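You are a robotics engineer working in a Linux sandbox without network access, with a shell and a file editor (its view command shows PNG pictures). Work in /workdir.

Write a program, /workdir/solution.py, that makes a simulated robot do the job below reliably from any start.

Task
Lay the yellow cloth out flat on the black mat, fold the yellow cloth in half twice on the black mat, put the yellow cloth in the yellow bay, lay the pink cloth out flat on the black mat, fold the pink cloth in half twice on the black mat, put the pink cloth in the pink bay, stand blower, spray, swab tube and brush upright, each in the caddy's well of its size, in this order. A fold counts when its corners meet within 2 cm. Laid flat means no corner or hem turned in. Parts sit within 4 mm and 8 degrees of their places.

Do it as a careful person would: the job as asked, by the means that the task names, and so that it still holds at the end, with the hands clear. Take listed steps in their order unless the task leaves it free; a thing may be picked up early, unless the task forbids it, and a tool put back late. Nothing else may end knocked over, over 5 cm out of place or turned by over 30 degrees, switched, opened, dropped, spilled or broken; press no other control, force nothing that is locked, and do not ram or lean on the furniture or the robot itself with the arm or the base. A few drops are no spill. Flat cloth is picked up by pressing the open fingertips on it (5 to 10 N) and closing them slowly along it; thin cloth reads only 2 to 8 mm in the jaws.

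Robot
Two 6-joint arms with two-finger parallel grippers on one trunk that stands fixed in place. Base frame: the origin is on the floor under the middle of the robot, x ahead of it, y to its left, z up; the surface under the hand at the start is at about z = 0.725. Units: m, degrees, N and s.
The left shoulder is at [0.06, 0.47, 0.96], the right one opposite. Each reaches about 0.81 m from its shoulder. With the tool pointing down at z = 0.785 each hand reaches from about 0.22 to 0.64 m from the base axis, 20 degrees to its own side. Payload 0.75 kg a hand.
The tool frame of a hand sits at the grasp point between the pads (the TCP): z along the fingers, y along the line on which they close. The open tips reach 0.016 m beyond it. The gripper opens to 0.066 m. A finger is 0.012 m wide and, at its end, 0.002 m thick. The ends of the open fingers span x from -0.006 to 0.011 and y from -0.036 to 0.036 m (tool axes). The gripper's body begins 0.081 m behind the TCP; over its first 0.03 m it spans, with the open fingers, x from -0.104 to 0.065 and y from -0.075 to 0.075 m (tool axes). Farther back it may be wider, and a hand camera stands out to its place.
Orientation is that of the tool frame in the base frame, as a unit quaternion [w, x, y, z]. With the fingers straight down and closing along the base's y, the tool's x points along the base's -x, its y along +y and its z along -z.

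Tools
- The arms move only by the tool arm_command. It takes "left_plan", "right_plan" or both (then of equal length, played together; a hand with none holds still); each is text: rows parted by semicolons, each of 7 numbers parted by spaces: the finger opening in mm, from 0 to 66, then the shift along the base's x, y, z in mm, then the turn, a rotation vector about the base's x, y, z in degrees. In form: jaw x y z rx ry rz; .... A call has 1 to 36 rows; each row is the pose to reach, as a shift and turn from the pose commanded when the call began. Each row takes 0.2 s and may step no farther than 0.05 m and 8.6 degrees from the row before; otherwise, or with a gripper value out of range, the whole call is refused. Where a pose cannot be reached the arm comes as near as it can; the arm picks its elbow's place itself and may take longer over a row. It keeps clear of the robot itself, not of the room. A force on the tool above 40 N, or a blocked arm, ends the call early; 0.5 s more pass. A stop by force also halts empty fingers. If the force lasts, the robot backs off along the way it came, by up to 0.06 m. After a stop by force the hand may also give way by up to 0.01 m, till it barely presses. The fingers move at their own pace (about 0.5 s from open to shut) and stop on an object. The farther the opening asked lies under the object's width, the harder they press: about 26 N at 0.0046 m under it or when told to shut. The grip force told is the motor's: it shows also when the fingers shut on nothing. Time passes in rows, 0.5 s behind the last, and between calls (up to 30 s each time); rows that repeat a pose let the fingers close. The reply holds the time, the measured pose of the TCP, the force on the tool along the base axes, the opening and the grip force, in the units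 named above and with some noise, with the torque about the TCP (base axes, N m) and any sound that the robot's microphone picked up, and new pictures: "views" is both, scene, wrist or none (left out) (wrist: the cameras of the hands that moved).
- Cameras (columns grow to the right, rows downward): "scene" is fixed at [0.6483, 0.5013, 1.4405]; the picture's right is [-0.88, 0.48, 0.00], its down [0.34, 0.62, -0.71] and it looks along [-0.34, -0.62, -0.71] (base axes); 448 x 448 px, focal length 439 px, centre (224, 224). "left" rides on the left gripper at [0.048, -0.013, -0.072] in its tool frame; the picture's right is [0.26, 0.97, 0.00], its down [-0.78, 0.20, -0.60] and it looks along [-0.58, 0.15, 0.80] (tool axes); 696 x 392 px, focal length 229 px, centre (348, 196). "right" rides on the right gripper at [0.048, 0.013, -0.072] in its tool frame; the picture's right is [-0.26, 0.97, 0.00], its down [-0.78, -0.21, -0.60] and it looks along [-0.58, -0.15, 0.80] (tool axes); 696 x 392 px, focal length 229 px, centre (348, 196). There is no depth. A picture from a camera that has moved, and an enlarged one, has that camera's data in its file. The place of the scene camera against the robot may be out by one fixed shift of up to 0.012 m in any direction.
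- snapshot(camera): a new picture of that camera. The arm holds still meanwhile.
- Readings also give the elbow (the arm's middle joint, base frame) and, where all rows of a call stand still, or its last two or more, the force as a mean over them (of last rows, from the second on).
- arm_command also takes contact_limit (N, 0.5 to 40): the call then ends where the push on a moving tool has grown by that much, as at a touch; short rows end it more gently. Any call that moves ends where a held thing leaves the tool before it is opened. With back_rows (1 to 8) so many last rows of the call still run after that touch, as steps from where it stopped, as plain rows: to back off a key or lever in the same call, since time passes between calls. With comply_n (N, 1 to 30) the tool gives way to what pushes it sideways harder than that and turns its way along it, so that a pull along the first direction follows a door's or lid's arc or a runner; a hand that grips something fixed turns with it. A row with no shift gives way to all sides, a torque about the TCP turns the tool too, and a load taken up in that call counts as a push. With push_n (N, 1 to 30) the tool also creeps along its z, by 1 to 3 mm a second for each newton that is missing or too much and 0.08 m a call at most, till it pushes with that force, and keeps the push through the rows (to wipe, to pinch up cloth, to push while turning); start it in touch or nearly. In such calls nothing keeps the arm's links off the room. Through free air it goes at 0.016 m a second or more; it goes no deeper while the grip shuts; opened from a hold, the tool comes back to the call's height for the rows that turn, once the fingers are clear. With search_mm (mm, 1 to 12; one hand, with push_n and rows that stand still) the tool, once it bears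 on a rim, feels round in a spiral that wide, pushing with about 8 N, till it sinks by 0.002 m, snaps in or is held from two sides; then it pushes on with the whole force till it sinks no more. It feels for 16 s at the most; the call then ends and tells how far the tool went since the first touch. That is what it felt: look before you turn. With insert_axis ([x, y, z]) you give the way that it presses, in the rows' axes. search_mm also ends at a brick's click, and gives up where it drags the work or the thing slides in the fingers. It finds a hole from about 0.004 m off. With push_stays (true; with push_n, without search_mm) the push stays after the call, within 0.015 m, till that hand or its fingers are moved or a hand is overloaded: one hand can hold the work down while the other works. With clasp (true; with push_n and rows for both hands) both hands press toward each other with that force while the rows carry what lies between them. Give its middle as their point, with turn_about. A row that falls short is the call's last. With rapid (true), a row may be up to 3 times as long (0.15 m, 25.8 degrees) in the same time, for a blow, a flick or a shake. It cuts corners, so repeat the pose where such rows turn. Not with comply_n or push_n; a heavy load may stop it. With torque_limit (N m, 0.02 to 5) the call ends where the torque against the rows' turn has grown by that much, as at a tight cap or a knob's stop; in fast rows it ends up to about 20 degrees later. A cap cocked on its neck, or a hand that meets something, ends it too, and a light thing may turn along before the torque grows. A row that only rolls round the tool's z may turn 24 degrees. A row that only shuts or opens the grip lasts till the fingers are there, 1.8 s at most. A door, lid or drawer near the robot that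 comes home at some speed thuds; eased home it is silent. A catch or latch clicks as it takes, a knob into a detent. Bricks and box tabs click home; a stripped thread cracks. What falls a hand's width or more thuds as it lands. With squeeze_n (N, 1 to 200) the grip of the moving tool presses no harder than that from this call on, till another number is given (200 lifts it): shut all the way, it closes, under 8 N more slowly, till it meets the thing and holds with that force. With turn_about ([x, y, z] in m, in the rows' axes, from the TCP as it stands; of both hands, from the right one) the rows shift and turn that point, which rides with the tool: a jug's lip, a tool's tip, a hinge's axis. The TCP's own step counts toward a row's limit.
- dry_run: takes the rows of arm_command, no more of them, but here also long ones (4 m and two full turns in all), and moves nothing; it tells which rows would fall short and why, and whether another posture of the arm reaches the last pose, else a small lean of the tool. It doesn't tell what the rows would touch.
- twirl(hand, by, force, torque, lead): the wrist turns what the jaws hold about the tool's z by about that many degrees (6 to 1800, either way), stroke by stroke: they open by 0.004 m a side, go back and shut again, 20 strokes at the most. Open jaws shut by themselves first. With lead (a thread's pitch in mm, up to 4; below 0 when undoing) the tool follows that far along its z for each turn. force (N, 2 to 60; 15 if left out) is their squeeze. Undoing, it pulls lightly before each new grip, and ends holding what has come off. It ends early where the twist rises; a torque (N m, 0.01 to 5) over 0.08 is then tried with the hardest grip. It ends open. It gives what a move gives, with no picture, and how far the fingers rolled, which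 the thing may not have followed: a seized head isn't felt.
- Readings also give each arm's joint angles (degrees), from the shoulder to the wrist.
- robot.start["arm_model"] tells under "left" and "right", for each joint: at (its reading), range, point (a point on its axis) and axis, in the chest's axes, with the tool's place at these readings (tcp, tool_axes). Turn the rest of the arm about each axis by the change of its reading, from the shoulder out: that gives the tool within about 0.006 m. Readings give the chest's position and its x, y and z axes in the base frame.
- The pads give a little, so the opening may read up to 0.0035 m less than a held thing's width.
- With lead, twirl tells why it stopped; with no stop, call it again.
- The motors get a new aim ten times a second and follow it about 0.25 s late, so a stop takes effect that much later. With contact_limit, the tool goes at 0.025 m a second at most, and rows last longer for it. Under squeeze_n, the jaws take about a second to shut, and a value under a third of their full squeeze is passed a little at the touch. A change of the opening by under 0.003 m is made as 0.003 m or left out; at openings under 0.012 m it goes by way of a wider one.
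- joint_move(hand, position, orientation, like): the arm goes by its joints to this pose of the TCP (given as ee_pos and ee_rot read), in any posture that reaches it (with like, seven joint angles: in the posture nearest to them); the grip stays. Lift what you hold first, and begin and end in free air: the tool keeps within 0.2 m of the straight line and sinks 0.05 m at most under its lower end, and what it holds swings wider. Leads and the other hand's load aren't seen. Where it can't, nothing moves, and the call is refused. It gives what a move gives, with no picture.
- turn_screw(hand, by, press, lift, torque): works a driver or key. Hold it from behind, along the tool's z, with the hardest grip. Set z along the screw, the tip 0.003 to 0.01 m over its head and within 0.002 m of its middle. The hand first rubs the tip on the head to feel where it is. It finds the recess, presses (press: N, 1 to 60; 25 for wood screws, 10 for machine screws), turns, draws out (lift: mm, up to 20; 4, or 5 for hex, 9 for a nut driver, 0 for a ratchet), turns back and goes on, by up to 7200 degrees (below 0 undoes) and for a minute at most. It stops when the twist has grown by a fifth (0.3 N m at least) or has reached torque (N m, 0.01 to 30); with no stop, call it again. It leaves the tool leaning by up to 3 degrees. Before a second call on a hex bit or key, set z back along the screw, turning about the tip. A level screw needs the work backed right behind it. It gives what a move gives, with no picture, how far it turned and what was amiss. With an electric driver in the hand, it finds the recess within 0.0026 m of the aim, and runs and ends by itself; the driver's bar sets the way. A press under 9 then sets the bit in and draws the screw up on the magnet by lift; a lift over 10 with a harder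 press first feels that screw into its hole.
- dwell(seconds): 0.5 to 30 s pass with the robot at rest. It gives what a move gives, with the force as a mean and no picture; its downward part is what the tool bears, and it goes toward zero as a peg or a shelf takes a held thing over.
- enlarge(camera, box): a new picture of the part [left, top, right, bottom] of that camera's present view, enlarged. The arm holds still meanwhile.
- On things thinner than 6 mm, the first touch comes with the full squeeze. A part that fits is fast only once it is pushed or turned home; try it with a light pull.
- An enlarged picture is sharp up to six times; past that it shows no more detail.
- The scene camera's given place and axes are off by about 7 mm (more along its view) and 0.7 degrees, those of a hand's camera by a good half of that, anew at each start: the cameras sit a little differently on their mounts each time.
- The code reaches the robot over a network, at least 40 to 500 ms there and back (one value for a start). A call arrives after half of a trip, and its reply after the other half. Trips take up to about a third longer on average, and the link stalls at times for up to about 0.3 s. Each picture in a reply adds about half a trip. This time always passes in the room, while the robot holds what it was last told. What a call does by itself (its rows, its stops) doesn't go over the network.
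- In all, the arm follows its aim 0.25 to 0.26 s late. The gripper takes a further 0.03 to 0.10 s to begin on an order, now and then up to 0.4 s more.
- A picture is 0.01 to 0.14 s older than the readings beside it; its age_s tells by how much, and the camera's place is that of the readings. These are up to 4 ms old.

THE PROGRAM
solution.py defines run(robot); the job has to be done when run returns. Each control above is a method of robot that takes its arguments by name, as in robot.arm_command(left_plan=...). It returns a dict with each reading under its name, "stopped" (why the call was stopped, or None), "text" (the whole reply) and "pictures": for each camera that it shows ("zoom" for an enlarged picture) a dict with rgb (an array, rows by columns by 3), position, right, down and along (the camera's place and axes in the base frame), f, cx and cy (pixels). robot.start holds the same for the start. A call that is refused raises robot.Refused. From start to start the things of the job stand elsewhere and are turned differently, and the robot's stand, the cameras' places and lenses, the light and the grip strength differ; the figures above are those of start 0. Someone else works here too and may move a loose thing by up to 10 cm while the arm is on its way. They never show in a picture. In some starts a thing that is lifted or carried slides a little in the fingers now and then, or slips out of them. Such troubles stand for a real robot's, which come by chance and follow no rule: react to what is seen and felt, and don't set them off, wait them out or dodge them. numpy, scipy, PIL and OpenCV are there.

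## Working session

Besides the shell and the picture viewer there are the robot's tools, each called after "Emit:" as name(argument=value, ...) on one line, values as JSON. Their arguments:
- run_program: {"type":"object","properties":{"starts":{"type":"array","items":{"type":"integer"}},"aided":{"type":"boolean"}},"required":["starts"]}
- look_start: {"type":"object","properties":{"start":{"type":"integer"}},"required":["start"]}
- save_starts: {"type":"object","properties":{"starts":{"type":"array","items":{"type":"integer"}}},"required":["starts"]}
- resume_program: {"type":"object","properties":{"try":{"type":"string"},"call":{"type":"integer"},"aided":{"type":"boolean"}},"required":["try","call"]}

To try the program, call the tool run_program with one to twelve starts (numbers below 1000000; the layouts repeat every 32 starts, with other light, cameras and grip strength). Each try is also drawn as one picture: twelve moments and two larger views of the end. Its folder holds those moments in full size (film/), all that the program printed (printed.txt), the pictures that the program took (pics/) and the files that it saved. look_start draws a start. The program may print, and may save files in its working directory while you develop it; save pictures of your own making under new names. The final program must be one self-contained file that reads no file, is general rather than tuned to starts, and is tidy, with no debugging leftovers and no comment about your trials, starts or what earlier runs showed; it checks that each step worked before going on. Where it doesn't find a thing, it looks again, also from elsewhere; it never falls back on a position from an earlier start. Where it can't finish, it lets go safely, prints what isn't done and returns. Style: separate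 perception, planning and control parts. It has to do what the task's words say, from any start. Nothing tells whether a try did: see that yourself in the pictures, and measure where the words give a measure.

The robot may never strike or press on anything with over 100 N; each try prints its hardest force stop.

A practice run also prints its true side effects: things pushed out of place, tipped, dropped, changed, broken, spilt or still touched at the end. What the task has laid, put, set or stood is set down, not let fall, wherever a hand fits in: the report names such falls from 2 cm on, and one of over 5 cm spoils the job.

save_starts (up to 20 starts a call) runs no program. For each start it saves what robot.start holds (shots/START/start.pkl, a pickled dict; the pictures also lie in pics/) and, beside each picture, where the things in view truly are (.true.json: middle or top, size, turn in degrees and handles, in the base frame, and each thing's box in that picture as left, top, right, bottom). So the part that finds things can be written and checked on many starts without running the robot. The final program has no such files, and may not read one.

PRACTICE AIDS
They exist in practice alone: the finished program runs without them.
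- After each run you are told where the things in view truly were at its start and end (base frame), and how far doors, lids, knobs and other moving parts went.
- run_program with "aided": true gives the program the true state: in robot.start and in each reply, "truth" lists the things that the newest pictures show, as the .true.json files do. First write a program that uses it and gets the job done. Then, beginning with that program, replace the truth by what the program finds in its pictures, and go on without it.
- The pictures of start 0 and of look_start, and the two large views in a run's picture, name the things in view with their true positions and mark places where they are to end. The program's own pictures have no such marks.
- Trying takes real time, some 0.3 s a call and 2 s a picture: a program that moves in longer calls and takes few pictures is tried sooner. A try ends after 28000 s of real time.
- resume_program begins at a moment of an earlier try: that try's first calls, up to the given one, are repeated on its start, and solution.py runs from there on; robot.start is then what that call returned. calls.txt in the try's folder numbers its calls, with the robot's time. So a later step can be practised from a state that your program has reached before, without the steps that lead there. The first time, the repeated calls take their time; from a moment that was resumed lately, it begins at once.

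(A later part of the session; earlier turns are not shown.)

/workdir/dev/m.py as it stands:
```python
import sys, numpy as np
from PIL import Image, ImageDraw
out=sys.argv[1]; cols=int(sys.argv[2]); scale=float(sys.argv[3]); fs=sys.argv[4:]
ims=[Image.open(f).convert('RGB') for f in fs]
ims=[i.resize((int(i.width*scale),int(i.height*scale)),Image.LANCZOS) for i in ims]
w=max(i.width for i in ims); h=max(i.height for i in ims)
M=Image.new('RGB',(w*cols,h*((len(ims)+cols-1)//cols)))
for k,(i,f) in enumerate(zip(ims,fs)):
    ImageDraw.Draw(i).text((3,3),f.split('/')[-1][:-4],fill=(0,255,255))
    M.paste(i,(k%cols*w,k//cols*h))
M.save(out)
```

```bash
cd /workdir; cat src/b_perception.py src/c_planning.py
```

```text
# --------------------------------------------------------------------------------------
# Perception: cameras and calibration
# --------------------------------------------------------------------------------------
class Calibration:
    """What is amiss in the readings: for each arm its joints' zeros, its stand and its
    camera's mount; for the scene camera its mount; and the places of mat and caddy."""

    SPREAD = {"joints": np.radians([1.5, 1, 1, 3, 2, 2]), "stand": [0.002] * 3,
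              "mount": [0.005] * 3 + [0.007] * 3, "scene": [0.012] * 3 + [0.015] * 3, "place": [0.2, 0.2, 0.5]}

    def __init__(self, kinematics, start):
        self.kinematics = kinematics
        self.in_tool = {hand: read_pose(start, hand).inverse() @ camera_pose(start["pictures"][hand]) for hand in HANDS}
        self.values = {(hand, part): np.zeros(len(self.SPREAD[part]))
                       for hand in HANDS for part in ("joints", "stand", "mount")}
        self.values["scene", "scene"] = np.zeros(6)

    def correction(self, hand, q):
        """The motion that takes a pose as read at these joint angles to the true one."""
        arm = self.kinematics[hand]
        true = arm.forward(q + self.values[hand, "joints"]).shifted(self.values[hand, "stand"])
        return true @ arm.forward(q).inverse()

    def as_read(self, hand, pose):
        """The pose that the arm reads when its tool is truly at `pose`."""
        q, _ = self.kinematics[hand].inverse(pose.shifted(-self.values[hand, "stand"]))
        return self.correction(hand, q - self.values[hand, "joints"]).inverse() @ pose

    def mount(self, camera):
        error = self.values[camera, "scene" if camera == "scene" else "mount"]
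        return Pose(error[:3], turn(error[3:]))

    def camera_in_tool(self, hand):
        return self.in_tool[hand] @ self.mount(hand)

    def place(self, thing):
        return flat_pose(*self.values[thing, "place"])


class View:
    """A picture with its camera's calibrated pose (x right, y down, z along the view)."""

    def __init__(self, picture, camera, calibration, reading):
        self.rgb, self.camera, self.calibration = picture["rgb"], camera, calibration
        self.f, self.centre = picture["f"], np.array([picture["cx"], picture["cy"]]) - 0.5
        self.as_read = camera_pose(picture)
        if camera != "scene":
            self.joints, self.opening = joint_angles(reading, camera), reading[camera + "_width"]
        self.update()

    def update(self):
        self.pose = self.as_read @ self.calibration.mount(self.camera)
        if self.camera != "scene":
            self.pose = self.calibration.correction(self.camera, self.joints) @ self.pose

    def project(self, points, pose=None):
        """Pixels and depths of points."""
        pose = pose or self.pose
        local = (np.asarray(points) - pose.p) @ pose.R
        return self.centre + self.f * local[..., :2] / np.maximum(local[..., 2:], 1e-3), local[..., 2]

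    def rays(self, pixels):
        flat = (np.asarray(pixels, float) - self.centre) / self.f
        return np.concatenate([flat, np.ones_like(flat[..., :1])], axis=-1) @ self.pose.R.T

    def on_level(self, pixels, z):
        rays = self.rays(pixels)
        return self.pose.p + rays * (z - self.pose.p[2]) / np.minimum(rays[..., 2:], -1e-3)

    def free(self, margin=4):
        """Mask of the pixels that the hand's own fingers do not cover."""
        covered = np.zeros(self.rgb.shape[:2], np.uint8)
        if self.camera != "scene":
            camera = self.calibration.camera_in_tool(self.camera)
            for side in (-1, 1):
                for section in zip(FINGER_SECTIONS, FINGER_SECTIONS[1:]):
                    corners = np.array([(x, side * (self.opening / 2 + y), z) for z, xs, ys in section
                                        for x in xs for y in ys])
                    shares = np.linspace(0, 1, 9)[:, None, None, None]
                    pixels, depth = self.project((corners[:, None] * shares + corners * (1 - shares)).reshape(-1, 3), camera)
                    if (depth > 0.004).any():
                        cv2.fillConvexPoly(covered, cv2.convexHull(pixels[depth > 0.004].astype(np.int32)), 1)
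            covered = cv2.dilate(covered, cv2.getStructuringElement(cv2.MORPH_ELLIPSE, (2 * margin + 1,) * 2))
        return covered == 0


# Cross-sections of a finger: z, the span in x and the span outward from its pad (tool axes).
FINGER_SECTIONS = [(0.0165, (-0.0065, 0.0065), (0.0, 0.003)), (-0.042, (-0.020, 0.019), (0.0, 0.022)),
                   (-0.048, (-0.03, 0.026), (0.0, 0.024)), (-0.060, (-0.04, 0.033), (0.0, 0.024)),
                   (-0.081, (-0.06, 0.033), (0.0, 0.024))]


def joint_angles(reading, hand):
    return np.radians(reading[hand + "_joint angles"])[Kinematics.MOVING]


def camera_pose(picture):
    axes = np.stack([picture["right"], picture["down"], picture["along"]], axis=1)
    return Pose(np.array(picture["position"], float), Rotation.from_matrix(axes).as_matrix())


def read_pose(reading, hand):
    w, x, y, z = reading[hand + "_ee_rot"]
    return Pose(np.array(reading[hand + "_ee_pos"], float), Rotation.from_quat([x, y, z, w]).as_matrix())


@dataclass
class Grid:
    """A plan of part of the table: rows run along the base's x, columns along its y."""

    low: np.ndarray
    high: np.ndarray
    step: float

    @property
    def shape(self):
        return tuple(np.ceil((np.asarray(self.high) - self.low) / self.step).astype(int))

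    def places(self, cells):
        return self.low + np.asarray(cells, float) * self.step

    def cells(self, places):
        return (np.asarray(places)[..., :2] - self.low) / self.step

    def points(self, z):
        flat = self.places(np.moveaxis(np.indices(self.shape), 0, -1))
        return np.concatenate([flat, np.broadcast_to(z, self.shape)[..., None]], axis=-1)

    def sample(self, view, image, z, usable=None):
        """An image of the view as it would look from above, and where it is known."""
        pixels, depth = view.project(self.points(z))
        pixels = pixels.astype(np.float32)
        usable = view.free() if usable is None else usable
        known = cv2.remap(usable.astype(np.uint8), pixels, None, cv2.INTER_NEAREST) > 0
        return cv2.remap(image, pixels, None, cv2.INTER_LINEAR, borderMode=cv2.BORDER_REPLICATE), known & (depth > 0.02)


def colour_strength(rgb, colour):
    """How strongly each pixel shows a colour: about 0 on grey, 0.3 and more on the colour."""
    r, g, b = np.moveaxis(cv2.GaussianBlur(rgb.astype(np.float32), (0, 0), 0.7), -1, 0)
    excess = {"yellow": np.minimum(g - b - 0.25 * r, 3 * (g - 0.55 * r)) * 0.7,
              "pink": np.minimum(r - g - 0.08 * r, 4 * (b - g) + 0.35 * r)}[colour]
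    return excess / (np.maximum(np.maximum(r, g), b) + 15)


def brightness(rgb):
    return np.log(cv2.GaussianBlur(rgb.astype(np.float32).mean(axis=2), (0, 0), 0.7) + 10)


@dataclass
class Outline:
    """Points along straight edges of a thing, in its own frame, with the direction in
    which the named channel of the picture rises across them."""

    thing: str
    channel: str
    points: np.ndarray
    outward: np.ndarray


def square_outline(thing, channel, centre, size, z, count):
    points, outward = [], []
    for axis, side in itertools.product((0, 1), (-1, 1)):
        normal, along = np.eye(3)[axis] * side, np.eye(3)[1 - axis]
        steps = np.linspace(-1, 1, count)[:, None] * (size[1 - axis] / 2 - 0.014)
        points.append(at_height(centre, z) + normal * size[axis] / 2 + steps * along)
        outward.append(np.tile(normal, (count, 1)))
    return Outline(thing, channel, np.concatenate(points), np.concatenate(outward))


BAY_CENTRES = {"yellow": np.array([-BAY_PITCH / 2, 0.0]), "pink": np.array([BAY_PITCH / 2, 0.0])}
OUTLINES = [square_outline("mat", "bright", (0, 0), MAT_SIZE, MAT_Z, 30)] + [
    square_outline("caddy", colour, centre, [BAY_FRAME_INSIDE] * 2, BAY_Z, 10) for colour, centre in BAY_CENTRES.items()]


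def channel_of(rgb, name):
    return brightness(rgb) * 0.5 if name == "bright" else colour_strength(rgb, name)


def search_place(view, thing):
    """Rough place (x, y, yaw) of the mat or the caddy in one view, and the contrast of
    its outline there, by trying all places and turns."""
    grid = Grid(np.array([0.05, -0.9]), np.array([0.95, 0.5]), 0.005)
    outlines = [outline for outline in OUTLINES if outline.thing == thing]
    plans = []
    for outline in outlines:
        plan, known = grid.sample(view, channel_of(view.rgb, outline.channel), outline.points[0, 2], view.free(20))
        plans.append(np.where(known, cv2.GaussianBlur(plan, (0, 0), 0.8), np.nan))
    best, pad = (0.0, None), 60
    plans = [np.pad(plan, pad, constant_values=np.nan) for plan in plans]
    rows, columns = grid.shape
    for yaw in np.radians(np.arange(-90, 90, 5) if thing == "mat" else np.arange(-180, 180, 5)):
        frame, total, count = flat_pose(0, 0, yaw), np.zeros(grid.shape, np.float32), 0
        for outline, plan in zip(outlines, plans):
            for point, outward in zip(outline.points[1::3], outline.outward[1::3]):
                outer, inner = (pad + np.round(frame.apply(point + outward * gap)[:2] / grid.step).astype(int)
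                                for gap in (0.008, -0.016))
                rise = (plan[outer[0]:outer[0] + rows, outer[1]:outer[1] + columns]
                        - plan[inner[0]:inner[0] + rows, inner[1]:inner[1] + columns])
                total += np.clip(np.nan_to_num(rise), -0.3, 0.3)
                count += 1
        cell = np.unravel_index(total.argmax(), total.shape)
        if total[cell] / count > best[0]:
            best = (float(total[cell] / count), np.array([*grid.places(cell), yaw]))
    return best


def match_edges(view, outline, reach):
    """Seeks each point's edge within `reach` pixels. Gives points, pixels and normals."""
    frame = view.calibration.place(outline.thing)
    pixels, depth = view.project(frame.apply(outline.points))
    along = view.project(frame.apply(outline.points + 1e-3 * np.cross(UP, outline.outward)))[0] - pixels
    across = view.project(frame.apply(outline.points + 1e-3 * outline.outward))[0] - pixels
    normals = along[:, ::-1] * [1, -1] / (np.linalg.norm(along, axis=1, keepdims=True) + 1e-9)
    normals *= np.sign((normals * across).sum(axis=1, keepdims=True))
    steps = np.arange(-reach - 2, reach + 2.01, 0.5)
    lines = np.moveaxis((pixels[:, None] + normals[:, None] * steps[:, None])[..., ::-1], -1, 0)
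    usable = ndimage.map_coordinates(view.free(max(4, int(reach))).astype(np.uint8), lines, order=0) > 0
    values = ndimage.map_coordinates(channel_of(view.rgb, outline.channel), lines, order=1, mode="nearest")
    linear = np.exp(2 * values) if outline.channel == "bright" else values
    clear = usable[:, 4:] & usable[:, :-4]
    rise, strength = (np.where(clear, v[:, 4:] - v[:, :-4], 0.0) for v in (linear, values))
    peak, row = np.clip(rise.argmax(axis=1), 1, rise.shape[1] - 2), np.arange(len(rise))
    before, top, after = (rise[row, peak + k] for k in (-1, 0, 1))
    good = (depth > 0.03) & (strength[row, peak] > 0.1) & (before > 0) & (after > 0) & (top >= np.maximum(before, after))
    offset = steps[2:-2][peak] + 0.25 * (before - after) / np.minimum(before - 2 * top + after, -1e-9)
    return outline.points[good], (pixels + normals * offset[:, None])[good], normals[good]


def fit_outlines(calibration, views, unknowns, reaches, outlines=OUTLINES):
    """Adjusts the named values so that the outlines fall on their edges in the views.
    Gives the number of edge points that then fit within a pixel."""
    outlines = [outline for outline in outlines if (outline.thing, "place") in calibration.values]
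    spread = np.concatenate([calibration.SPREAD[part] for _, part in unknowns])
    expected = np.concatenate([calibration.values[key] * (key[1] == "place") for key in unknowns])
    ends = np.cumsum([len(calibration.values[key]) for key in unknowns])[:-1]

    def misses(scaled, matches):
        calibration.values.update(zip(unknowns, np.split(expected + scaled * spread, ends)))
        for view in views:
            view.update()
        frames = {outline.thing: calibration.place(outline.thing) for outline in outlines}
        return np.concatenate([((view.project(frames[thing].apply(points))[0] - pixels) * normals).sum(axis=1)
                               for view, thing, points, pixels, normals in matches])

    scaled = (np.concatenate([calibration.values[key] for key in unknowns]) - expected) / spread
    for reach in reaches:
        for view in views:
            view.update()
        matches = [(view, outline.thing, *match_edges(view, outline, reach)) for view in views for outline in outlines]
        scale = max(reach / 5, 0.4)
        for _ in range(3):
            miss = misses(scaled, matches)
            weight = 1 / np.sqrt(1 + (miss / scale) ** 2) / max(scale, 1.0)
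            slope = np.stack([(misses(scaled + 1e-4 * step, matches) - miss) / 1e-4 for step in np.eye(len(scaled))], axis=1)
            slope *= weight[:, None]
            scaled = scaled - np.linalg.solve(slope.T @ slope + np.eye(len(scaled)), slope.T @ (miss * weight) + scaled)
        miss = misses(scaled, matches)
    return int((np.abs(miss) < 1.0).sum())


# --------------------------------------------------------------------------------------
# Planning: poses from which to look
# --------------------------------------------------------------------------------------
REST = {"left": Pose(np.array([0.33, 0.33, 1.02]), tool_axes(-25)), "right": Pose(np.array([0.35, -0.47, 1.02]), tool_axes(0))}


def radial(arm, place):
    """Heading from the arm's shoulder to a place."""
    return heading(np.asarray(place)[:2] - arm.shoulder[:2])


def within_reach(arm, pose):
    """The pose, drawn toward the shoulder as far as it takes to reach it."""
    for _ in range(40):
        if arm.inverse(pose)[1] >= 0.015:
            break
        pose = pose.shifted(at_height(-0.01 * direction(radial(arm, pose.p)), 0.0))
    return pose


def calibration_poses(arm, target):
    """Poses that show the target with the arm's joints at well varied angles."""
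    outward = radial(arm, target)
    table = [(0, 5, 0, 0.32), (40, 22, 90, 0.30), (-10, 25, 40, 0.20), (-50, 25, -30, 0.27), (-35, 25, -90, 0.31),
             (5, 22, -100, 0.21), (50, 12, -160, 0.27), (15, 28, 0, 0.33), (-30, 10, 150, 0.24)]
    poses = []
    for yaw, lean, toward, distance in table:
        axes = tool_axes(outward + yaw, lean, outward + toward)
        poses.append(within_reach(arm, Pose(at_height(target, TABLE_Z) - distance * axes[:, 2], axes)))
    return poses


def viewing_pose(arm, camera_in_tool, target, offset, height=0.40):
    """A pose that shows `target` between the open fingers, from a camera `height` over it
    and `offset` beside it; it comes lower and nearer to the shoulder where it must."""
    sight = unit([-0.48, 0.0, 0.88])
    target, inward = at_height(target, MAT_Z), -direction(radial(arm, target))
    for back in np.arange(0.0, 0.4, 0.01):
        eye = at_height(target[:2] + offset + back * inward, MAT_Z + height - 0.3 * back)
        ahead = unit(target - eye)
        across = unit(np.cross(ahead, at_height(direction(radial(arm, eye)), 0.0)))
        base = np.stack([np.cross(-across, ahead), -across, ahead], axis=1)
        axes = base @ np.stack([np.cross([0, 1, 0], sight), [0, 1, 0], sight])
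        pose = Pose(eye - axes @ camera_in_tool.p, axes)
        if arm.reaches(pose):
            return pose
    return None
```

```bash
cd /workdir; cat src/d_control.py src/e_job.py; cat dev/build.py dev/dbg.py dev/xlib.py dev/last.sh dev/x5.py
```

```text
# --------------------------------------------------------------------------------------
# Control: the arms and the cameras
# --------------------------------------------------------------------------------------
ROW_TIME = 0.2
JOINT_LAG = np.radians([0.12, 0.6, 0.3, 0.0, 0.0, 0.0])
TRIM_LIMIT = np.array([0.025] * 3 + [0.06] * 3)
STIFFNESS = 1400.0


class Unfinished(Exception):
    """A step of the job cannot be done."""


class Rig:
    """Moves the hands to calibrated poses. It keeps track of the commanded pose, since the
    robot's rows count from there, and trims away what the soft joints lag behind it."""

    def __init__(self, robot):
        self.robot, self.reading = robot, robot.start
        chest = np.array(robot.start["chest position"])
        self.kinematics = {hand: Kinematics(robot.start["arm_model"][hand], chest) for hand in HANDS}
        self.calibration = Calibration(self.kinematics, robot.start)
        self.commanded = {hand: read_pose(self.reading, hand) for hand in HANDS}
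        self.aim = {hand: self.pose(hand) for hand in HANDS}
        self.trim = {hand: np.zeros(6) for hand in HANDS}
        self.leaning = {hand: np.zeros(6) for hand in HANDS}
        self.jaw = {hand: 1000 * self.reading[hand + "_width"] for hand in HANDS}

    def pose(self, hand):
        """Where the tool truly is."""
        return self.calibration.correction(hand, joint_angles(self.reading, hand)) @ read_pose(self.reading, hand)

    def width(self, hand):
        return self.reading[hand + "_width"]

    def force(self, hand):
        return np.array(self.reading.get(hand + "_mean force", self.reading[hand + "_ft_force"]))

    def joints_for(self, hand, pose):
        return self.kinematics[hand].inverse(self.calibration.as_read(hand, pose))[0]

    def command_for(self, hand, pose):
        """The command that leads the pose by what the joints' friction will hold back."""
        arm, read = self.kinematics[hand], self.calibration.as_read(hand, pose)
        q = arm.inverse(read)[0]
        ahead = arm.forward(q + JOINT_LAG * self.leaning[hand]) @ arm.forward(q).inverse() @ read
        return Pose(ahead.p + self.trim[hand][:3], turn(self.trim[hand][3:]) @ ahead.R)

    def lean_into(self, hand, before, after):
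        """Notes which way each joint last moves on the way between two poses."""
        share = max(0.0, 1 - 0.015 / max(norm(after.p - before.p), 0.002 * before.angle_to(after), 1e-6))
        change = self.joints_for(hand, after) - self.joints_for(hand, before.toward(after, share))
        self.leaning[hand] = np.clip(self.leaning[hand] + change / np.radians(0.2), -1, 1)

    def play(self, rows, **options):
        """Sends rows of (commanded pose, opening) for each hand. Gives why it stopped, if it did."""
        count = len(next(iter(rows.values())))
        for first in range(0, count, 36):
            plans = {}
            for hand, part in rows.items():
                origin = self.commanded[hand]
                numbers = [(jaw, *(1000 * (pose.p - origin.p)), *np.degrees(turn_vector(pose.R @ origin.R.T)))
                           for pose, jaw in part[first:first + 36]]
                plans[hand + "_plan"] = "; ".join(" ".join(f"{v:.3f}" for v in row) for row in numbers)
            self.reading = self.robot.arm_command(**plans, **options)
            for hand, part in rows.items():
                self.commanded[hand], self.jaw[hand] = part[first:first + 36][-1]
            if self.reading["stopped"]:
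                dbg("STOP", self.reading["stopped"], self.reading["text"][:300])  #dbg
                for hand in rows:
                    self.commanded[hand], self.aim[hand] = read_pose(self.reading, hand), self.pose(hand)
                    self.trim[hand] = np.zeros(6)
                return self.reading["stopped"]
        return None

    def follow(self, paths, speed=0.2, jaws=None, pause=0, **options):
        """Takes the hands together through their lists of poses, at `speed` at the most."""
        paths = {hand: path if isinstance(path, list) else [path] for hand, path in paths.items()}
        jaws = {**self.jaw, **(jaws or {})}
        rows = {hand: [] for hand in paths}
        last = {hand: self.commanded[hand] for hand in paths}
        for goals in zip(*paths.values()):
            for hand, goal in zip(paths, goals):
                self.lean_into(hand, self.aim[hand], goal)
                self.aim[hand] = goal
            goals = {hand: self.command_for(hand, self.aim[hand]) for hand in paths}
            steps = max(max(norm(goal.p - last[hand].p) / min(speed * ROW_TIME, 0.048), last[hand].angle_to(goal) / 8.2)
                        for hand, goal in goals.items())
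            steps = max(int(np.ceil(steps - 1e-6)), 1)
            for hand, goal in goals.items():
                rows[hand] += [(last[hand].toward(goal, (k + 1) / steps), jaws[hand]) for k in range(steps)]
            last = goals
        for hand in paths:
            rows[hand] += rows[hand][-1:] * pause
        return self.play(rows, **options)

    def miss(self, hand):
        """Shift and turn from where the tool is to where it was aimed."""
        pose, aim = self.pose(hand), self.aim[hand]
        return np.concatenate([aim.p - pose.p, turn_vector(aim.R @ pose.R.T)])

    def settle(self, hands, within=0.0015, tries=4, axes=(1, 1, 1)):
        """Trims the command till the tools rest at their aims. Gives whether they do."""
        weights = np.array([*axes, 1, 1, 1], float)
        for _ in range(tries):
            off = [hand for hand in hands if norm(self.miss(hand)[:3] * axes) > within
                   or norm(self.miss(hand)[3:]) > np.radians(1.5)]
            if not off:
                return True
            for hand in off:
                miss = weights * self.miss(hand)
                self.lean_into(hand, self.aim[hand].shifted(-miss[:3]), self.aim[hand])
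                self.trim[hand] = np.clip(self.trim[hand] + 0.6 * miss, -TRIM_LIMIT, TRIM_LIMIT)
            if self.follow({hand: self.aim[hand] for hand in off}, pause=1):
                return False
        return all(norm(self.miss(hand)[:3] * axes) <= within for hand in hands)

    def grip(self, jaws, rows=1, **options):
        """Changes the openings evenly over so many rows; the hands hold still."""
        return self.play({hand: [(self.commanded[hand], self.jaw[hand] + (jaw - self.jaw[hand]) * (k + 1) / rows)
                                 for k in range(rows)] for hand, jaw in jaws.items()}, **options)

    def press(self, hands, force, deepest=0.012):
        """Lowers the hands, which are just over the surface, till each bears on it with `force`."""
        sunk = {hand: 0.0 for hand in hands}
        for _ in range(5):
            steps = {hand: np.clip((force - self.force(hand)[2]) / STIFFNESS, -0.004, deepest - sunk[hand]) for hand in hands}
            steps = {hand: step for hand, step in steps.items() if abs(step) > 0.001}
            if not steps:
                break
            for hand, step in steps.items():
                sunk[hand] += step
                self.aim[hand] = self.aim[hand].shifted(-step * UP)
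            self.play({hand: [(self.commanded[hand].shifted(-step * UP), self.jaw[hand])] * 3 for hand, step in steps.items()})

    def look(self, camera, box=None):
        """A new view of a camera, or of the part `box` of its picture, enlarged."""
        if box is None:
            picture = self.robot.snapshot(camera=camera)["pictures"][camera]
        else:
            picture = self.robot.enlarge(camera=camera, box=[int(v) for v in box])["pictures"]["zoom"]
        return View(picture, camera, self.calibration, self.reading)


# --------------------------------------------------------------------------------------
# The job: finding one's bearings
# --------------------------------------------------------------------------------------
def rest(rig, *hands):
    rig.follow({hand: REST[hand] for hand in hands})


def find_mat_and_caddy(rig):
    """Rough places of both, from as many viewpoints as it takes."""
    found, arm = {}, rig.kinematics["right"]
    for spot in [(0.42, -0.2), (0.35, -0.05), (0.38, -0.4), (0.55, -0.25), (0.3, -0.25)]:
        pose = within_reach(arm, Pose(at_height(spot, 1.06), tool_axes(10)))
        rig.follow({"right": pose}, jaws={"right": 0}, pause=1)
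        view = rig.look("right")
        for thing in ("mat", "caddy"):
            contrast, place = search_place(view, thing)
            dbg(thing, contrast, place)  #dbg
            if contrast > found.get(thing, (0.1,))[0]:
                found[thing] = (contrast, place)
        if len(found) == 2:
            return view, {thing: place for thing, (_, place) in found.items()}
    raise Unfinished("the mat and the caddy were not both found")


def calibrate(rig):
    """Fits both arms' errors and the places of mat and caddy to pictures from many poses."""
    calibration = rig.calibration
    rest(rig, "left")
    first, places = find_mat_and_caddy(rig)
    calibration.values.update({(thing, "place"): place for thing, place in places.items()})
    views, world = {"right": [first], "left": []}, [("mat", "place"), ("caddy", "place")]
    errors = {hand: [(hand, part) for part in ("joints", "mount", "stand")] for hand in HANDS}
    for hand, share in (("right", 0.35), ("left", -0.15)):
        target = (1 - share) * places["mat"][:2] + share * places["caddy"][:2]
        for pose in calibration_poses(rig.kinematics[hand], target):
            rig.follow({hand: pose}, jaws={hand: 0}, pause=1)
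            views[hand].append(rig.look(hand))
        rest(rig, hand)
        for count, reaches in ((1, (28, 14, 6)), (3, (20, 8)), (6, (14, 5)), (len(views[hand]), (10, 4))):
            fit_outlines(calibration, views[hand][:count], errors[hand] + world * (hand == "right"), reaches)
    fit_outlines(calibration, views["left"] + views["right"], errors["left"] + errors["right"] + world, (4, 2))
    for hand in HANDS:
        rig.aim[hand] = rig.pose(hand)
        fitting = fit_outlines(calibration, views[hand], errors[hand], (2,))
        dbg(hand, fitting, [np.round(calibration.values[k] * (57.3 if k[1] == "joints" else 1000), 1) for k in errors[hand] + world])  #dbg
        if fitting < 300:
            raise Unfinished(f"the {hand} camera could not be calibrated")
"""build.py [exp file]: dev build keeps #dbg lines; 'final' strips them"""
import sys,glob,re
src=''.join(open(f).read() for f in sorted(glob.glob('/workdir/src/*.py')))
mode=sys.argv[1] if len(sys.argv)>1 else 'dev'
if mode=='final':
    out='\n'.join(l for l in src.split('\n') if not l.rstrip().endswith('#dbg'))
    open('/workdir/solution.py','w').write(out)
else:
    out=src+'\n\n'+open('/workdir/dev/dbg.py').read()
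    open('/workdir/dev/sol.py','w').write(out)
    if mode=='lib': sys.exit()
    if mode!='dev': out+='\n\n'+open(mode).read()
    out+='\n\nrun=wrap_run(run)\n'
    open('/workdir/solution.py','w').write(out)
import pickle, time, os, traceback
np.set_printoptions(precision=4,suppress=True,linewidth=200)
_ST={'n':0,'log':[],'truth':{},'t':0,'img':0}
def dbg(*a):
    with open('dbg.txt','a') as f: print(f"[{_ST['n']} {_ST['t']:.0f}s]",*a,file=f)
def dimg(name,im):
    _ST['img']+=1
    os.makedirs('d',exist_ok=True); cv2.imwrite(f"d/{_ST['n']:03d}_{name}.png",im[...,::-1] if im.ndim==3 else im)
def dsave(name,obj):
    os.makedirs('d',exist_ok=True); pickle.dump(obj,open(f"d/{_ST['n']:03d}_{name}.pkl",'wb'))
def _truth(r):
    T=r.get('truth')
    if isinstance(T,dict): T=T.get('things',[])
    for t in T or []: _ST['truth'][t['name']]=t
def truth(n): return _ST['truth'].get(n)
class Tap:
    def __init__(s,robot): s._r=robot; s.start=robot.start; s.Refused=robot.Refused; _truth(robot.start)
    def __getattr__(s,n):
        f=getattr(s._r,n)
        def g(**k):
            t=time.time()
            try: r=f(**k)
            except Exception as e:
                _ST['n']+=1; dbg('REFUSED',n,e); raise
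            _ST['n']+=1; _ST['t']=r.get('time',_ST['t']); _truth(r)
            _ST['log'].append((_ST['n'],n,k,{a:b for a,b in r.items() if a!='pictures'},time.time()-t))
            return r
        return g
def checkpoint(obj,name=''):
    """state for resume_program"""
    rig=obj.rig if hasattr(obj,'rig') else obj
    robot=rig.robot; rig.robot=None
    os.makedirs('ck',exist_ok=True); pickle.dump((obj,_ST['n'],_ST['truth']),open(f"ck/{_ST['n']:03d}{name}.pkl",'wb')); rig.robot=robot
class _U(pickle.Unpickler):
    def find_class(s,m,n):
        if n in globals() and isinstance(globals()[n],type) and not m.startswith(('numpy','scipy','builtins')): return globals()[n]
        return super().find_class(m,n)
def dload(f): return _U(open(f,'rb')).load()
def restore(f,robot):
    obj,_ST['n'],T=dload(f); _ST['truth'].update(T); rig=obj.rig if hasattr(obj,'rig') else obj
    rig.robot=robot
    return obj
def wrap_run(f):
    def run(robot):
        import sys,types
        m=sys.modules.get(Pose.__module__)
        if m is None or getattr(m,'Pose',None) is not Pose:
            m=types.ModuleType(Pose.__module__); m.__dict__.update(globals()); sys.modules[Pose.__module__]=m
        t=time.time()
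        try: f(Tap(robot))
        except Exception:
            dbg(traceback.format_exc()); raise
        finally:
            dbg('real time %.0f cpu %.0f'%(time.time()-t,time.process_time())); pickle.dump(_ST['log'],open('log.pkl','wb'))
    return run
def pinch(rig,grips,opening=30,force=7,rows=8,z=MAT_Z):
    """grips: hand -> (xy, axes)"""
    hs=list(grips)
    rig.follow({h:[tip_pose(at_height(xy,z+0.07),ax),tip_pose(at_height(xy,z+0.012),ax)] for h,(xy,ax) in grips.items()},jaws={h:opening for h in hs},pause=1)
    dbg('above',{h:np.round(rig.miss(h)[:3]*1000,1) for h in hs})
    rig.settle(hs,0.003,2)
    dbg('settled',{h:np.round(rig.miss(h)[:3]*1000,1) for h in hs})
    rig.follow({h:tip_pose(at_height(xy,z-0.002),ax) for h,(xy,ax) in grips.items()},speed=0.05,pause=2)
    rig.press(hs,force)
    dbg('pressed',{h:(np.round(rig.pose(h).tip*1000,1),rig.force(h)) for h in hs})
    rig.play({h:[(rig.commanded[h],j) for j in list(np.arange(opening-7,11,-7.))+[0]] for h in hs})
    dbg('shut',{h:(np.round(rig.pose(h).tip*1000,1),rig.force(h),rig.width(h),rig.reading[h+'_grip_force']) for h in hs})
def cl(name='yellow'):
    t=truth(name+' cloth'); dbg(name,t['own_corners'],t['lies_open'],t['top_z']); return np.array(t['own_corners'])
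def shot(rig,name,c=(0.45,0.0,0.8),half=110):
    v=rig.__dict__.get('_sv') or rig.look('scene'); rig._sv=v
    u=v.project(np.array(c))[0]; u=np.clip(u,half,448-half)
    z=rig.look('scene',[u[0]-half,u[1]-half,u[0]+half,u[1]+half]); dimg(name,z.rgb); return z
def survey(rig,centre,half=0.2,name='s',hands=HANDS):
    offs={'left':np.array([-0.03,0.15]),'right':np.array([-0.03,-0.12])}
    P={h:viewing_pose(rig.kinematics[h],rig.calibration.camera_in_tool(h),centre,offs[h]) for h in hands}
    rig.follow({h:[Pose(at_height(rig.aim[h].p,max(rig.aim[h].p[2],0.85)),rig.aim[h].R),P[h]] for h in hands},jaws={h:66 for h in hands},pause=2)
    g=Grid(np.array(centre)-half,np.array(centre)+half,0.001); ims=[];V=[]
    for h in hands:
        v=rig.look(h); u=v.project(g.points(MAT_Z)[::20,::20])[0].reshape(-1,2); lo=np.clip(u.min(0),0,[696,392]); hi=np.clip(u.max(0),0,[696,392])
        z=rig.look(h,[*lo,*hi]); im,k=g.sample(z,z.rgb,MAT_Z+0.002); im[~k]//=3; ims.append(im); V.append((v,z))
    im=np.hstack(ims).copy()
    for n in(_ST.get('cloth','yellow'),):
        t=truth(n+' cloth')
        if t:
            for i,c in enumerate(t['own_corners']):
                u=g.cells(c)[::-1].astype(int); cv2.circle(im,tuple(map(int,u)),3,(0,255,0),1); cv2.putText(im,str(i),tuple(map(int,u+4)),0,0.4,(0,255,255),1)
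    dimg(name,im); dsave(name,(V,dict(_ST['truth']))); return V
def reach_axes(arm,tip,yaw=None):
    out=radial(arm,tip); yaw=out if yaw is None else yaw
    for lean in range(0,80,3):
        ax=tool_axes(yaw,lean,out)
        if arm.inverse(tip_pose(tip,ax))[1]>0.015: return ax
    dbg('unreachable',tip); return tool_axes(yaw,50,out)
def tp(rig,h,tip,yaw=None): return tip_pose(np.array(tip),reach_axes(rig.kinematics[h],np.array(tip),yaw))

def lay(rig,ends,m,hang,yaws,slide=0.05,speed=0.12,zend=0.745,pause=4,lift=True):
    """ends: hand->xy"""
    m=np.array(m,float); D=hang+slide
    def at(h,t): return tp(rig,h,at_height(np.array(ends[h])-m*D*(1-t),zend+max(0,(hang+0.02)*(1-t*1.1))),yaws[h])
    if lift:
        up={h:[tp(rig,h,at_height(rig.aim[h].tip,0.80),heading(-rig.aim[h].R[:,0])) if 0 else rig.aim[h].shifted([0,0,0.06])] for h in ends}
        rig.follow(up,speed=0.08); dbg('lifted',{h:(rig.width(h),rig.reading[h+'_grip_force']) for h in ends})
    way={}
    for h in ends:
        a=rig.aim[h]; b=at(h,0); top=at_height(a.tip*0.8+0.2*b.tip,b.tip[2]); y0=heading(np.cross(a.R[:,1],UP)); y1=y0+wrap(yaws[h]-y0)
        way[h]=[tp(rig,h,(a.tip+top)/2,y0*0.75+y1*0.25),tp(rig,h,top,(y0+y1)/2),b]
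    rig.follow(way,speed=0.15,pause=pause); dbg('hanging',{h:(rig.width(h),rig.reading[h+'_grip_force'],rig.pose(h).tip,rig.force(h)) for h in ends})
    shot(rig,'hang',at_height(np.mean([rig.aim[h].tip for h in ends],0),0.9),130); cl(_ST.get('cloth','yellow'))
    rig.follow({h:[at(h,t) for t in np.linspace(0,1,8)[1:]] for h in ends},speed=speed); dbg('laid',{h:(rig.width(h),rig.reading[h+'_grip_force'],rig.pose(h).tip,rig.force(h)) for h in ends})
R=$(ls -d runs/* | tail -1); echo $R; cut -c1-260 $R/dbg.txt | grep -v '^left_\|^ri$\|^right_'; ls $R/ck 2>/dev/null | tr '\n' ' '; python3 dev/m.py view/a.png ${1:-3} ${2:-1} $R/d/*.png
exec(open('/workdir/dev/xlib.py').read())
def run(robot):
    rig=restore('/workdir/runs/005_start0/ck/041cal.pkl',robot); rig.leaning={h:np.zeros(6) for h in HANDS}
    survey(rig,(0.46,0.13),hands=['left']); c=cl()
    xy=np.array([0.50,0.13])
    pinch(rig,{'left':(xy,tool_axes(-38))},z=TABLE_Z,opening=40)
    lay(rig,{'left':(0.42,0.10)},(0,1),0.27,{'left':-45},slide=0.0)
    checkpoint(rig)
    survey(rig,(0.43,-0.05),hands=['right']); c=cl(); checkpoint(rig)
```

View /workdir/start0/pics/000_scene.png

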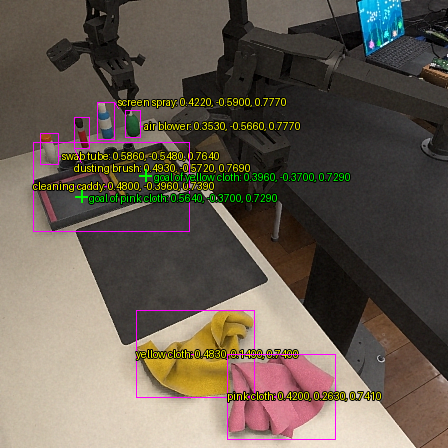

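```bash
cd /workdir; ls runs; sh dev/last.sh 2 1; cat start0/pics/000_scene.true.json 2>/dev/null | head -50; ls shots/0 shots/0/pics; cat shots/0/pics/*scene.true.json | python3 -c "import json,sys; d=json.load(sys.stdin); [print(t) for t in (d['things'] if isinstance(d,dict) else d)]"
```

```text
003_start0
004_start0
004_start14
004_start32
005_start0
006_start0
007_start0
008_start0
009_start0
runs/009_start0
[44 66s] yellow [[0.381, 0.099, 0.726], [0.451, 0.147, 0.726], [0.557, 0.076, 0.727], [0.478, 0.23, 0.727]] 0.29 0.776
[45 70s] above {'left': array([ 3.2, -4.5, -1.2])}
[47 72s] settled {'left': array([ 2.2, -2.2,  3. ])}
[48 74s] pressed {'left': (array([501.8, 128.7, 727.6]), array([-3.76,  2.92,  7.15]))}
[49 81s] shut {'left': (array([501.9, 126.5, 728.1]), array([-2.47,  1.8 ,  5.8 ]), 0.0034, 2.9)}
[50 83s] lifted {'left': (0.0021, 26.4)}
[51 89s] hanging {'left': (0.0019, 25.8, array([ 0.4246, -0.1764,  1.0276]), array([-2.16,  4.39, -0.93]))}
[53 89s] yellow [[0.384, -0.21, 0.887], [0.421, -0.159, 0.835], [0.437, -0.186, 0.867], [0.462, -0.15, 0.94]] 0.14 1.049
[54 95s] laid {'left': (0.0019, 26.0, array([0.4197, 0.0988, 0.7442]), array([ 3. , -2.7, -1.8]))}
[57 98s] yellow [[0.361, -0.001, 0.728], [0.427, -0.055, 0.729], [0.443, -0.077, 0.729], [0.413, 0.061, 0.728]] 0.31 0.771
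[57 98s] real time 80 cpu 1
054.pkl 057.pkl shots/0:
pics
start.pkl

shots/0/pics:
000_left.json
000_left.png
000_left.true.json
000_right.json
000_right.png
000_right.true.json
000_scene.json
000_scene.png
000_scene.true.json
{'name': 'yellow cloth', 'centre': [0.483, 0.14, 0.74], 'corners': [[0.585, 0.089, 0.746], [0.572, 0.178, 0.756], [0.478, 0.23, 0.727], [0.381, 0.099, 0.726]], 'top_z': 0.776, 'own_corners': [[0.381, 0.099, 0.726], [0.451, 0.147, 0.726], [0.557, 0.076, 0.727], [0.478, 0.23, 0.727]], 'lies_open': 0.29, 'box': [136, 310, 254, 397]}
{'name': 'black mat', 'top': [0.45, -0.1, 0.727], 'size': [0.326, 0.306], 'yaw': -90.0}
{'name': 'yellow bay', 'top': [0.396, -0.37, 0.729], 'size': [0.164, 0.164], 'yaw': -90.0}
{'name': 'pink cloth', 'centre': [0.42, 0.263, 0.741], 'corners': [[0.458, 0.194, 0.749], [0.509, 0.29, 0.745], [0.363, 0.324, 0.74], [0.335, 0.236, 0.728]], 'top_z': 0.764, 'own_corners': [[0.429, 0.337, 0.726], [0.504, 0.282, 0.726], [0.403, 0.32, 0.729], [0.329, 0.294, 0.726]], 'lies_open': 0.27, 'box': [227, 354, 335, 439]}
{'name': 'pink bay', 'top': [0.564, -0.37, 0.729], 'size': [0.164, 0.164], 'yaw': -90.0}
{'name': 'air blower', 'centre': [0.353, -0.566, 0.777], 'size': [0.038, 0.038, 0.104], 'yaw': 75.0, 'tilt': 0, 'foot_top_z': [0.725, 0.829], 'box': [125, 110, 140, 137]}
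{'name': 'screen spray', 'centre': [0.422, -0.59, 0.777], 'size': [0.032, 0.032, 0.104], 'yaw': 162.0, 'tilt': 0, 'foot_top_z': [0.725, 0.829], 'box': [97, 102, 114, 139]}
{'name': 'swab tube', 'centre': [0.586, -0.548, 0.764], 'size': [0.026, 0.026, 0.078], 'yaw': 168.0, 'tilt': 0, 'foot_top_z': [0.725, 0.803], 'box': [40, 133, 58, 164]}
{'name': 'dusting brush', 'centre': [0.493, -0.572, 0.769], 'size': [0.021, 0.021, 0.088], 'yaw': -78.0, 'tilt': 0, 'foot_top_z': [0.725, 0.813], 'box': [74, 117, 89, 148]}
{'name': 'cleaning caddy', 'centre': [0.48, -0.396, 0.739], 'size': [0.223, 0.34, 0.028], 'yaw': -90.0, 'tilt': 0, 'foot_top_z': [0.725, 0.753], 'box': [33, 142, 189, 231]}
```

View /workdir/view/a.png

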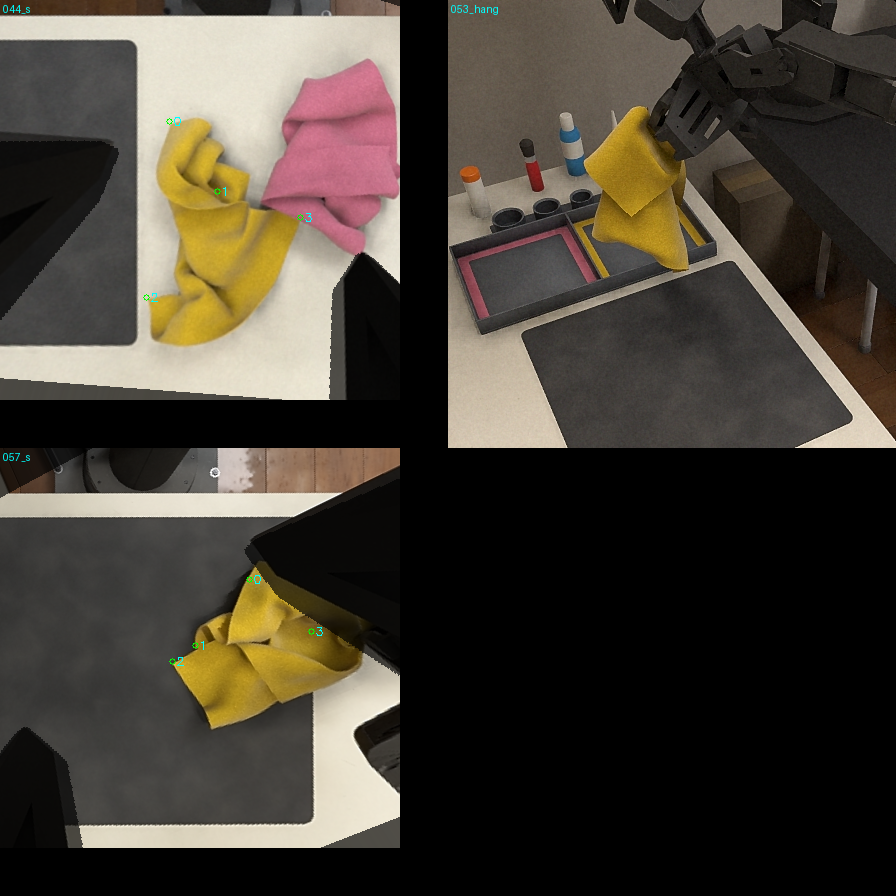

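```bash
cd /workdir; ls runs/009_start0 runs/009_start0/d runs/009_start0/pics; cat runs/009_start0/printed.txt | head; python3 -c "import mujoco" ; python3 -c "import numba"; which gcc cc g++; nproc
```

```text
runs/009_start0:
calls.txt
ck
d
dbg.txt
film
film.png
log.pkl
pics
printed.txt
solution.py

runs/009_start0/d:
044_s.pkl
044_s.png
053_hang.png
057_s.pkl
057_s.png

runs/009_start0/pics:
055_left.json
055_left.png
057_zoom.json
057_zoom.png
068_scene.json
068_scene.png
069_zoom.json
069_zoom.png
073_right.json
073_right.png
074_zoom.json
074_zoom.png
2Traceback (most recent call last):
  File "<string>", line 1, in <module>
    import numba
ModuleNotFoundError: No module named 'numba'
which: no gcc in (/usr/local/sbin:/usr/local/bin:/usr/sbin:/usr/bin:/sbin:/bin)
which: no cc in (/usr/local/sbin:/usr/local/bin:/usr/sbin:/usr/bin:/sbin:/bin)
which: no g++ in (/usr/local/sbin:/usr/local/bin:/usr/sbin:/usr/bin:/sbin:/bin)
```

```bash
cd /workdir; python3 -c "import mujoco; print(mujoco.__version__)"; python3 --version; python3 -m pip list 2>/dev/null | head -60
```

```text
3.10.0
Python 3.13.15
```

```bash
cd /workdir; ls runs/005_start0/pics | head -30; python3 dev/m.py view/a.png 2 1 $(ls runs/005_start0/pics/*right.png | head -2) runs/009_start0/pics/055_left.png runs/009_start0/pics/073_right.png; python3 - <<E
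import pickle,numpy as np
s=pickle.load(open('shots/0/start.pkl','rb'))
print(s['arm_model']['left']['range'])
E
cat runs/009_start0/calls.txt | sed -n 40,60p | cut -c1-150
```

```text
000_left.json
000_left.png
000_right.json
000_right.png
000_scene.json
000_scene.png
003_right.json
003_right.png
006_right.json
006_right.png
008_right.json
008_right.png
011_right.json
011_right.png
013_right.json
013_right.png
016_right.json
016_right.png
018_right.json
018_right.png
021_right.json
021_right.png
023_right.json
023_right.png
026_right.json
026_right.png
030_left.json
030_left.png
032_left.json
032_left.png
[[-175.0, 175.0], [-104.0, 70.0], [0.0, 0.0], [2.0, 178.0], [-175.0, 175.0], [-105.0, 126.0], [-175.0, 175.0]]
40 61.0 s snapshot
41 63.6 s arm_command
42 65.9 s arm_command
43 66.2 s snapshot
44 66.7 s enlarge
45 69.8 s arm_command
46 71.0 s arm_command
47 72.3 s arm_command
48 73.9 s arm_command
49 81.4 s arm_command
50 83.2 s arm_command
51 88.7 s arm_command
52 89.0 s snapshot
53 89.6 s enlarge
54 94.6 s arm_command
55 97.6 s arm_command
56 98.0 s snapshot
57 98.5 s enlarge
```

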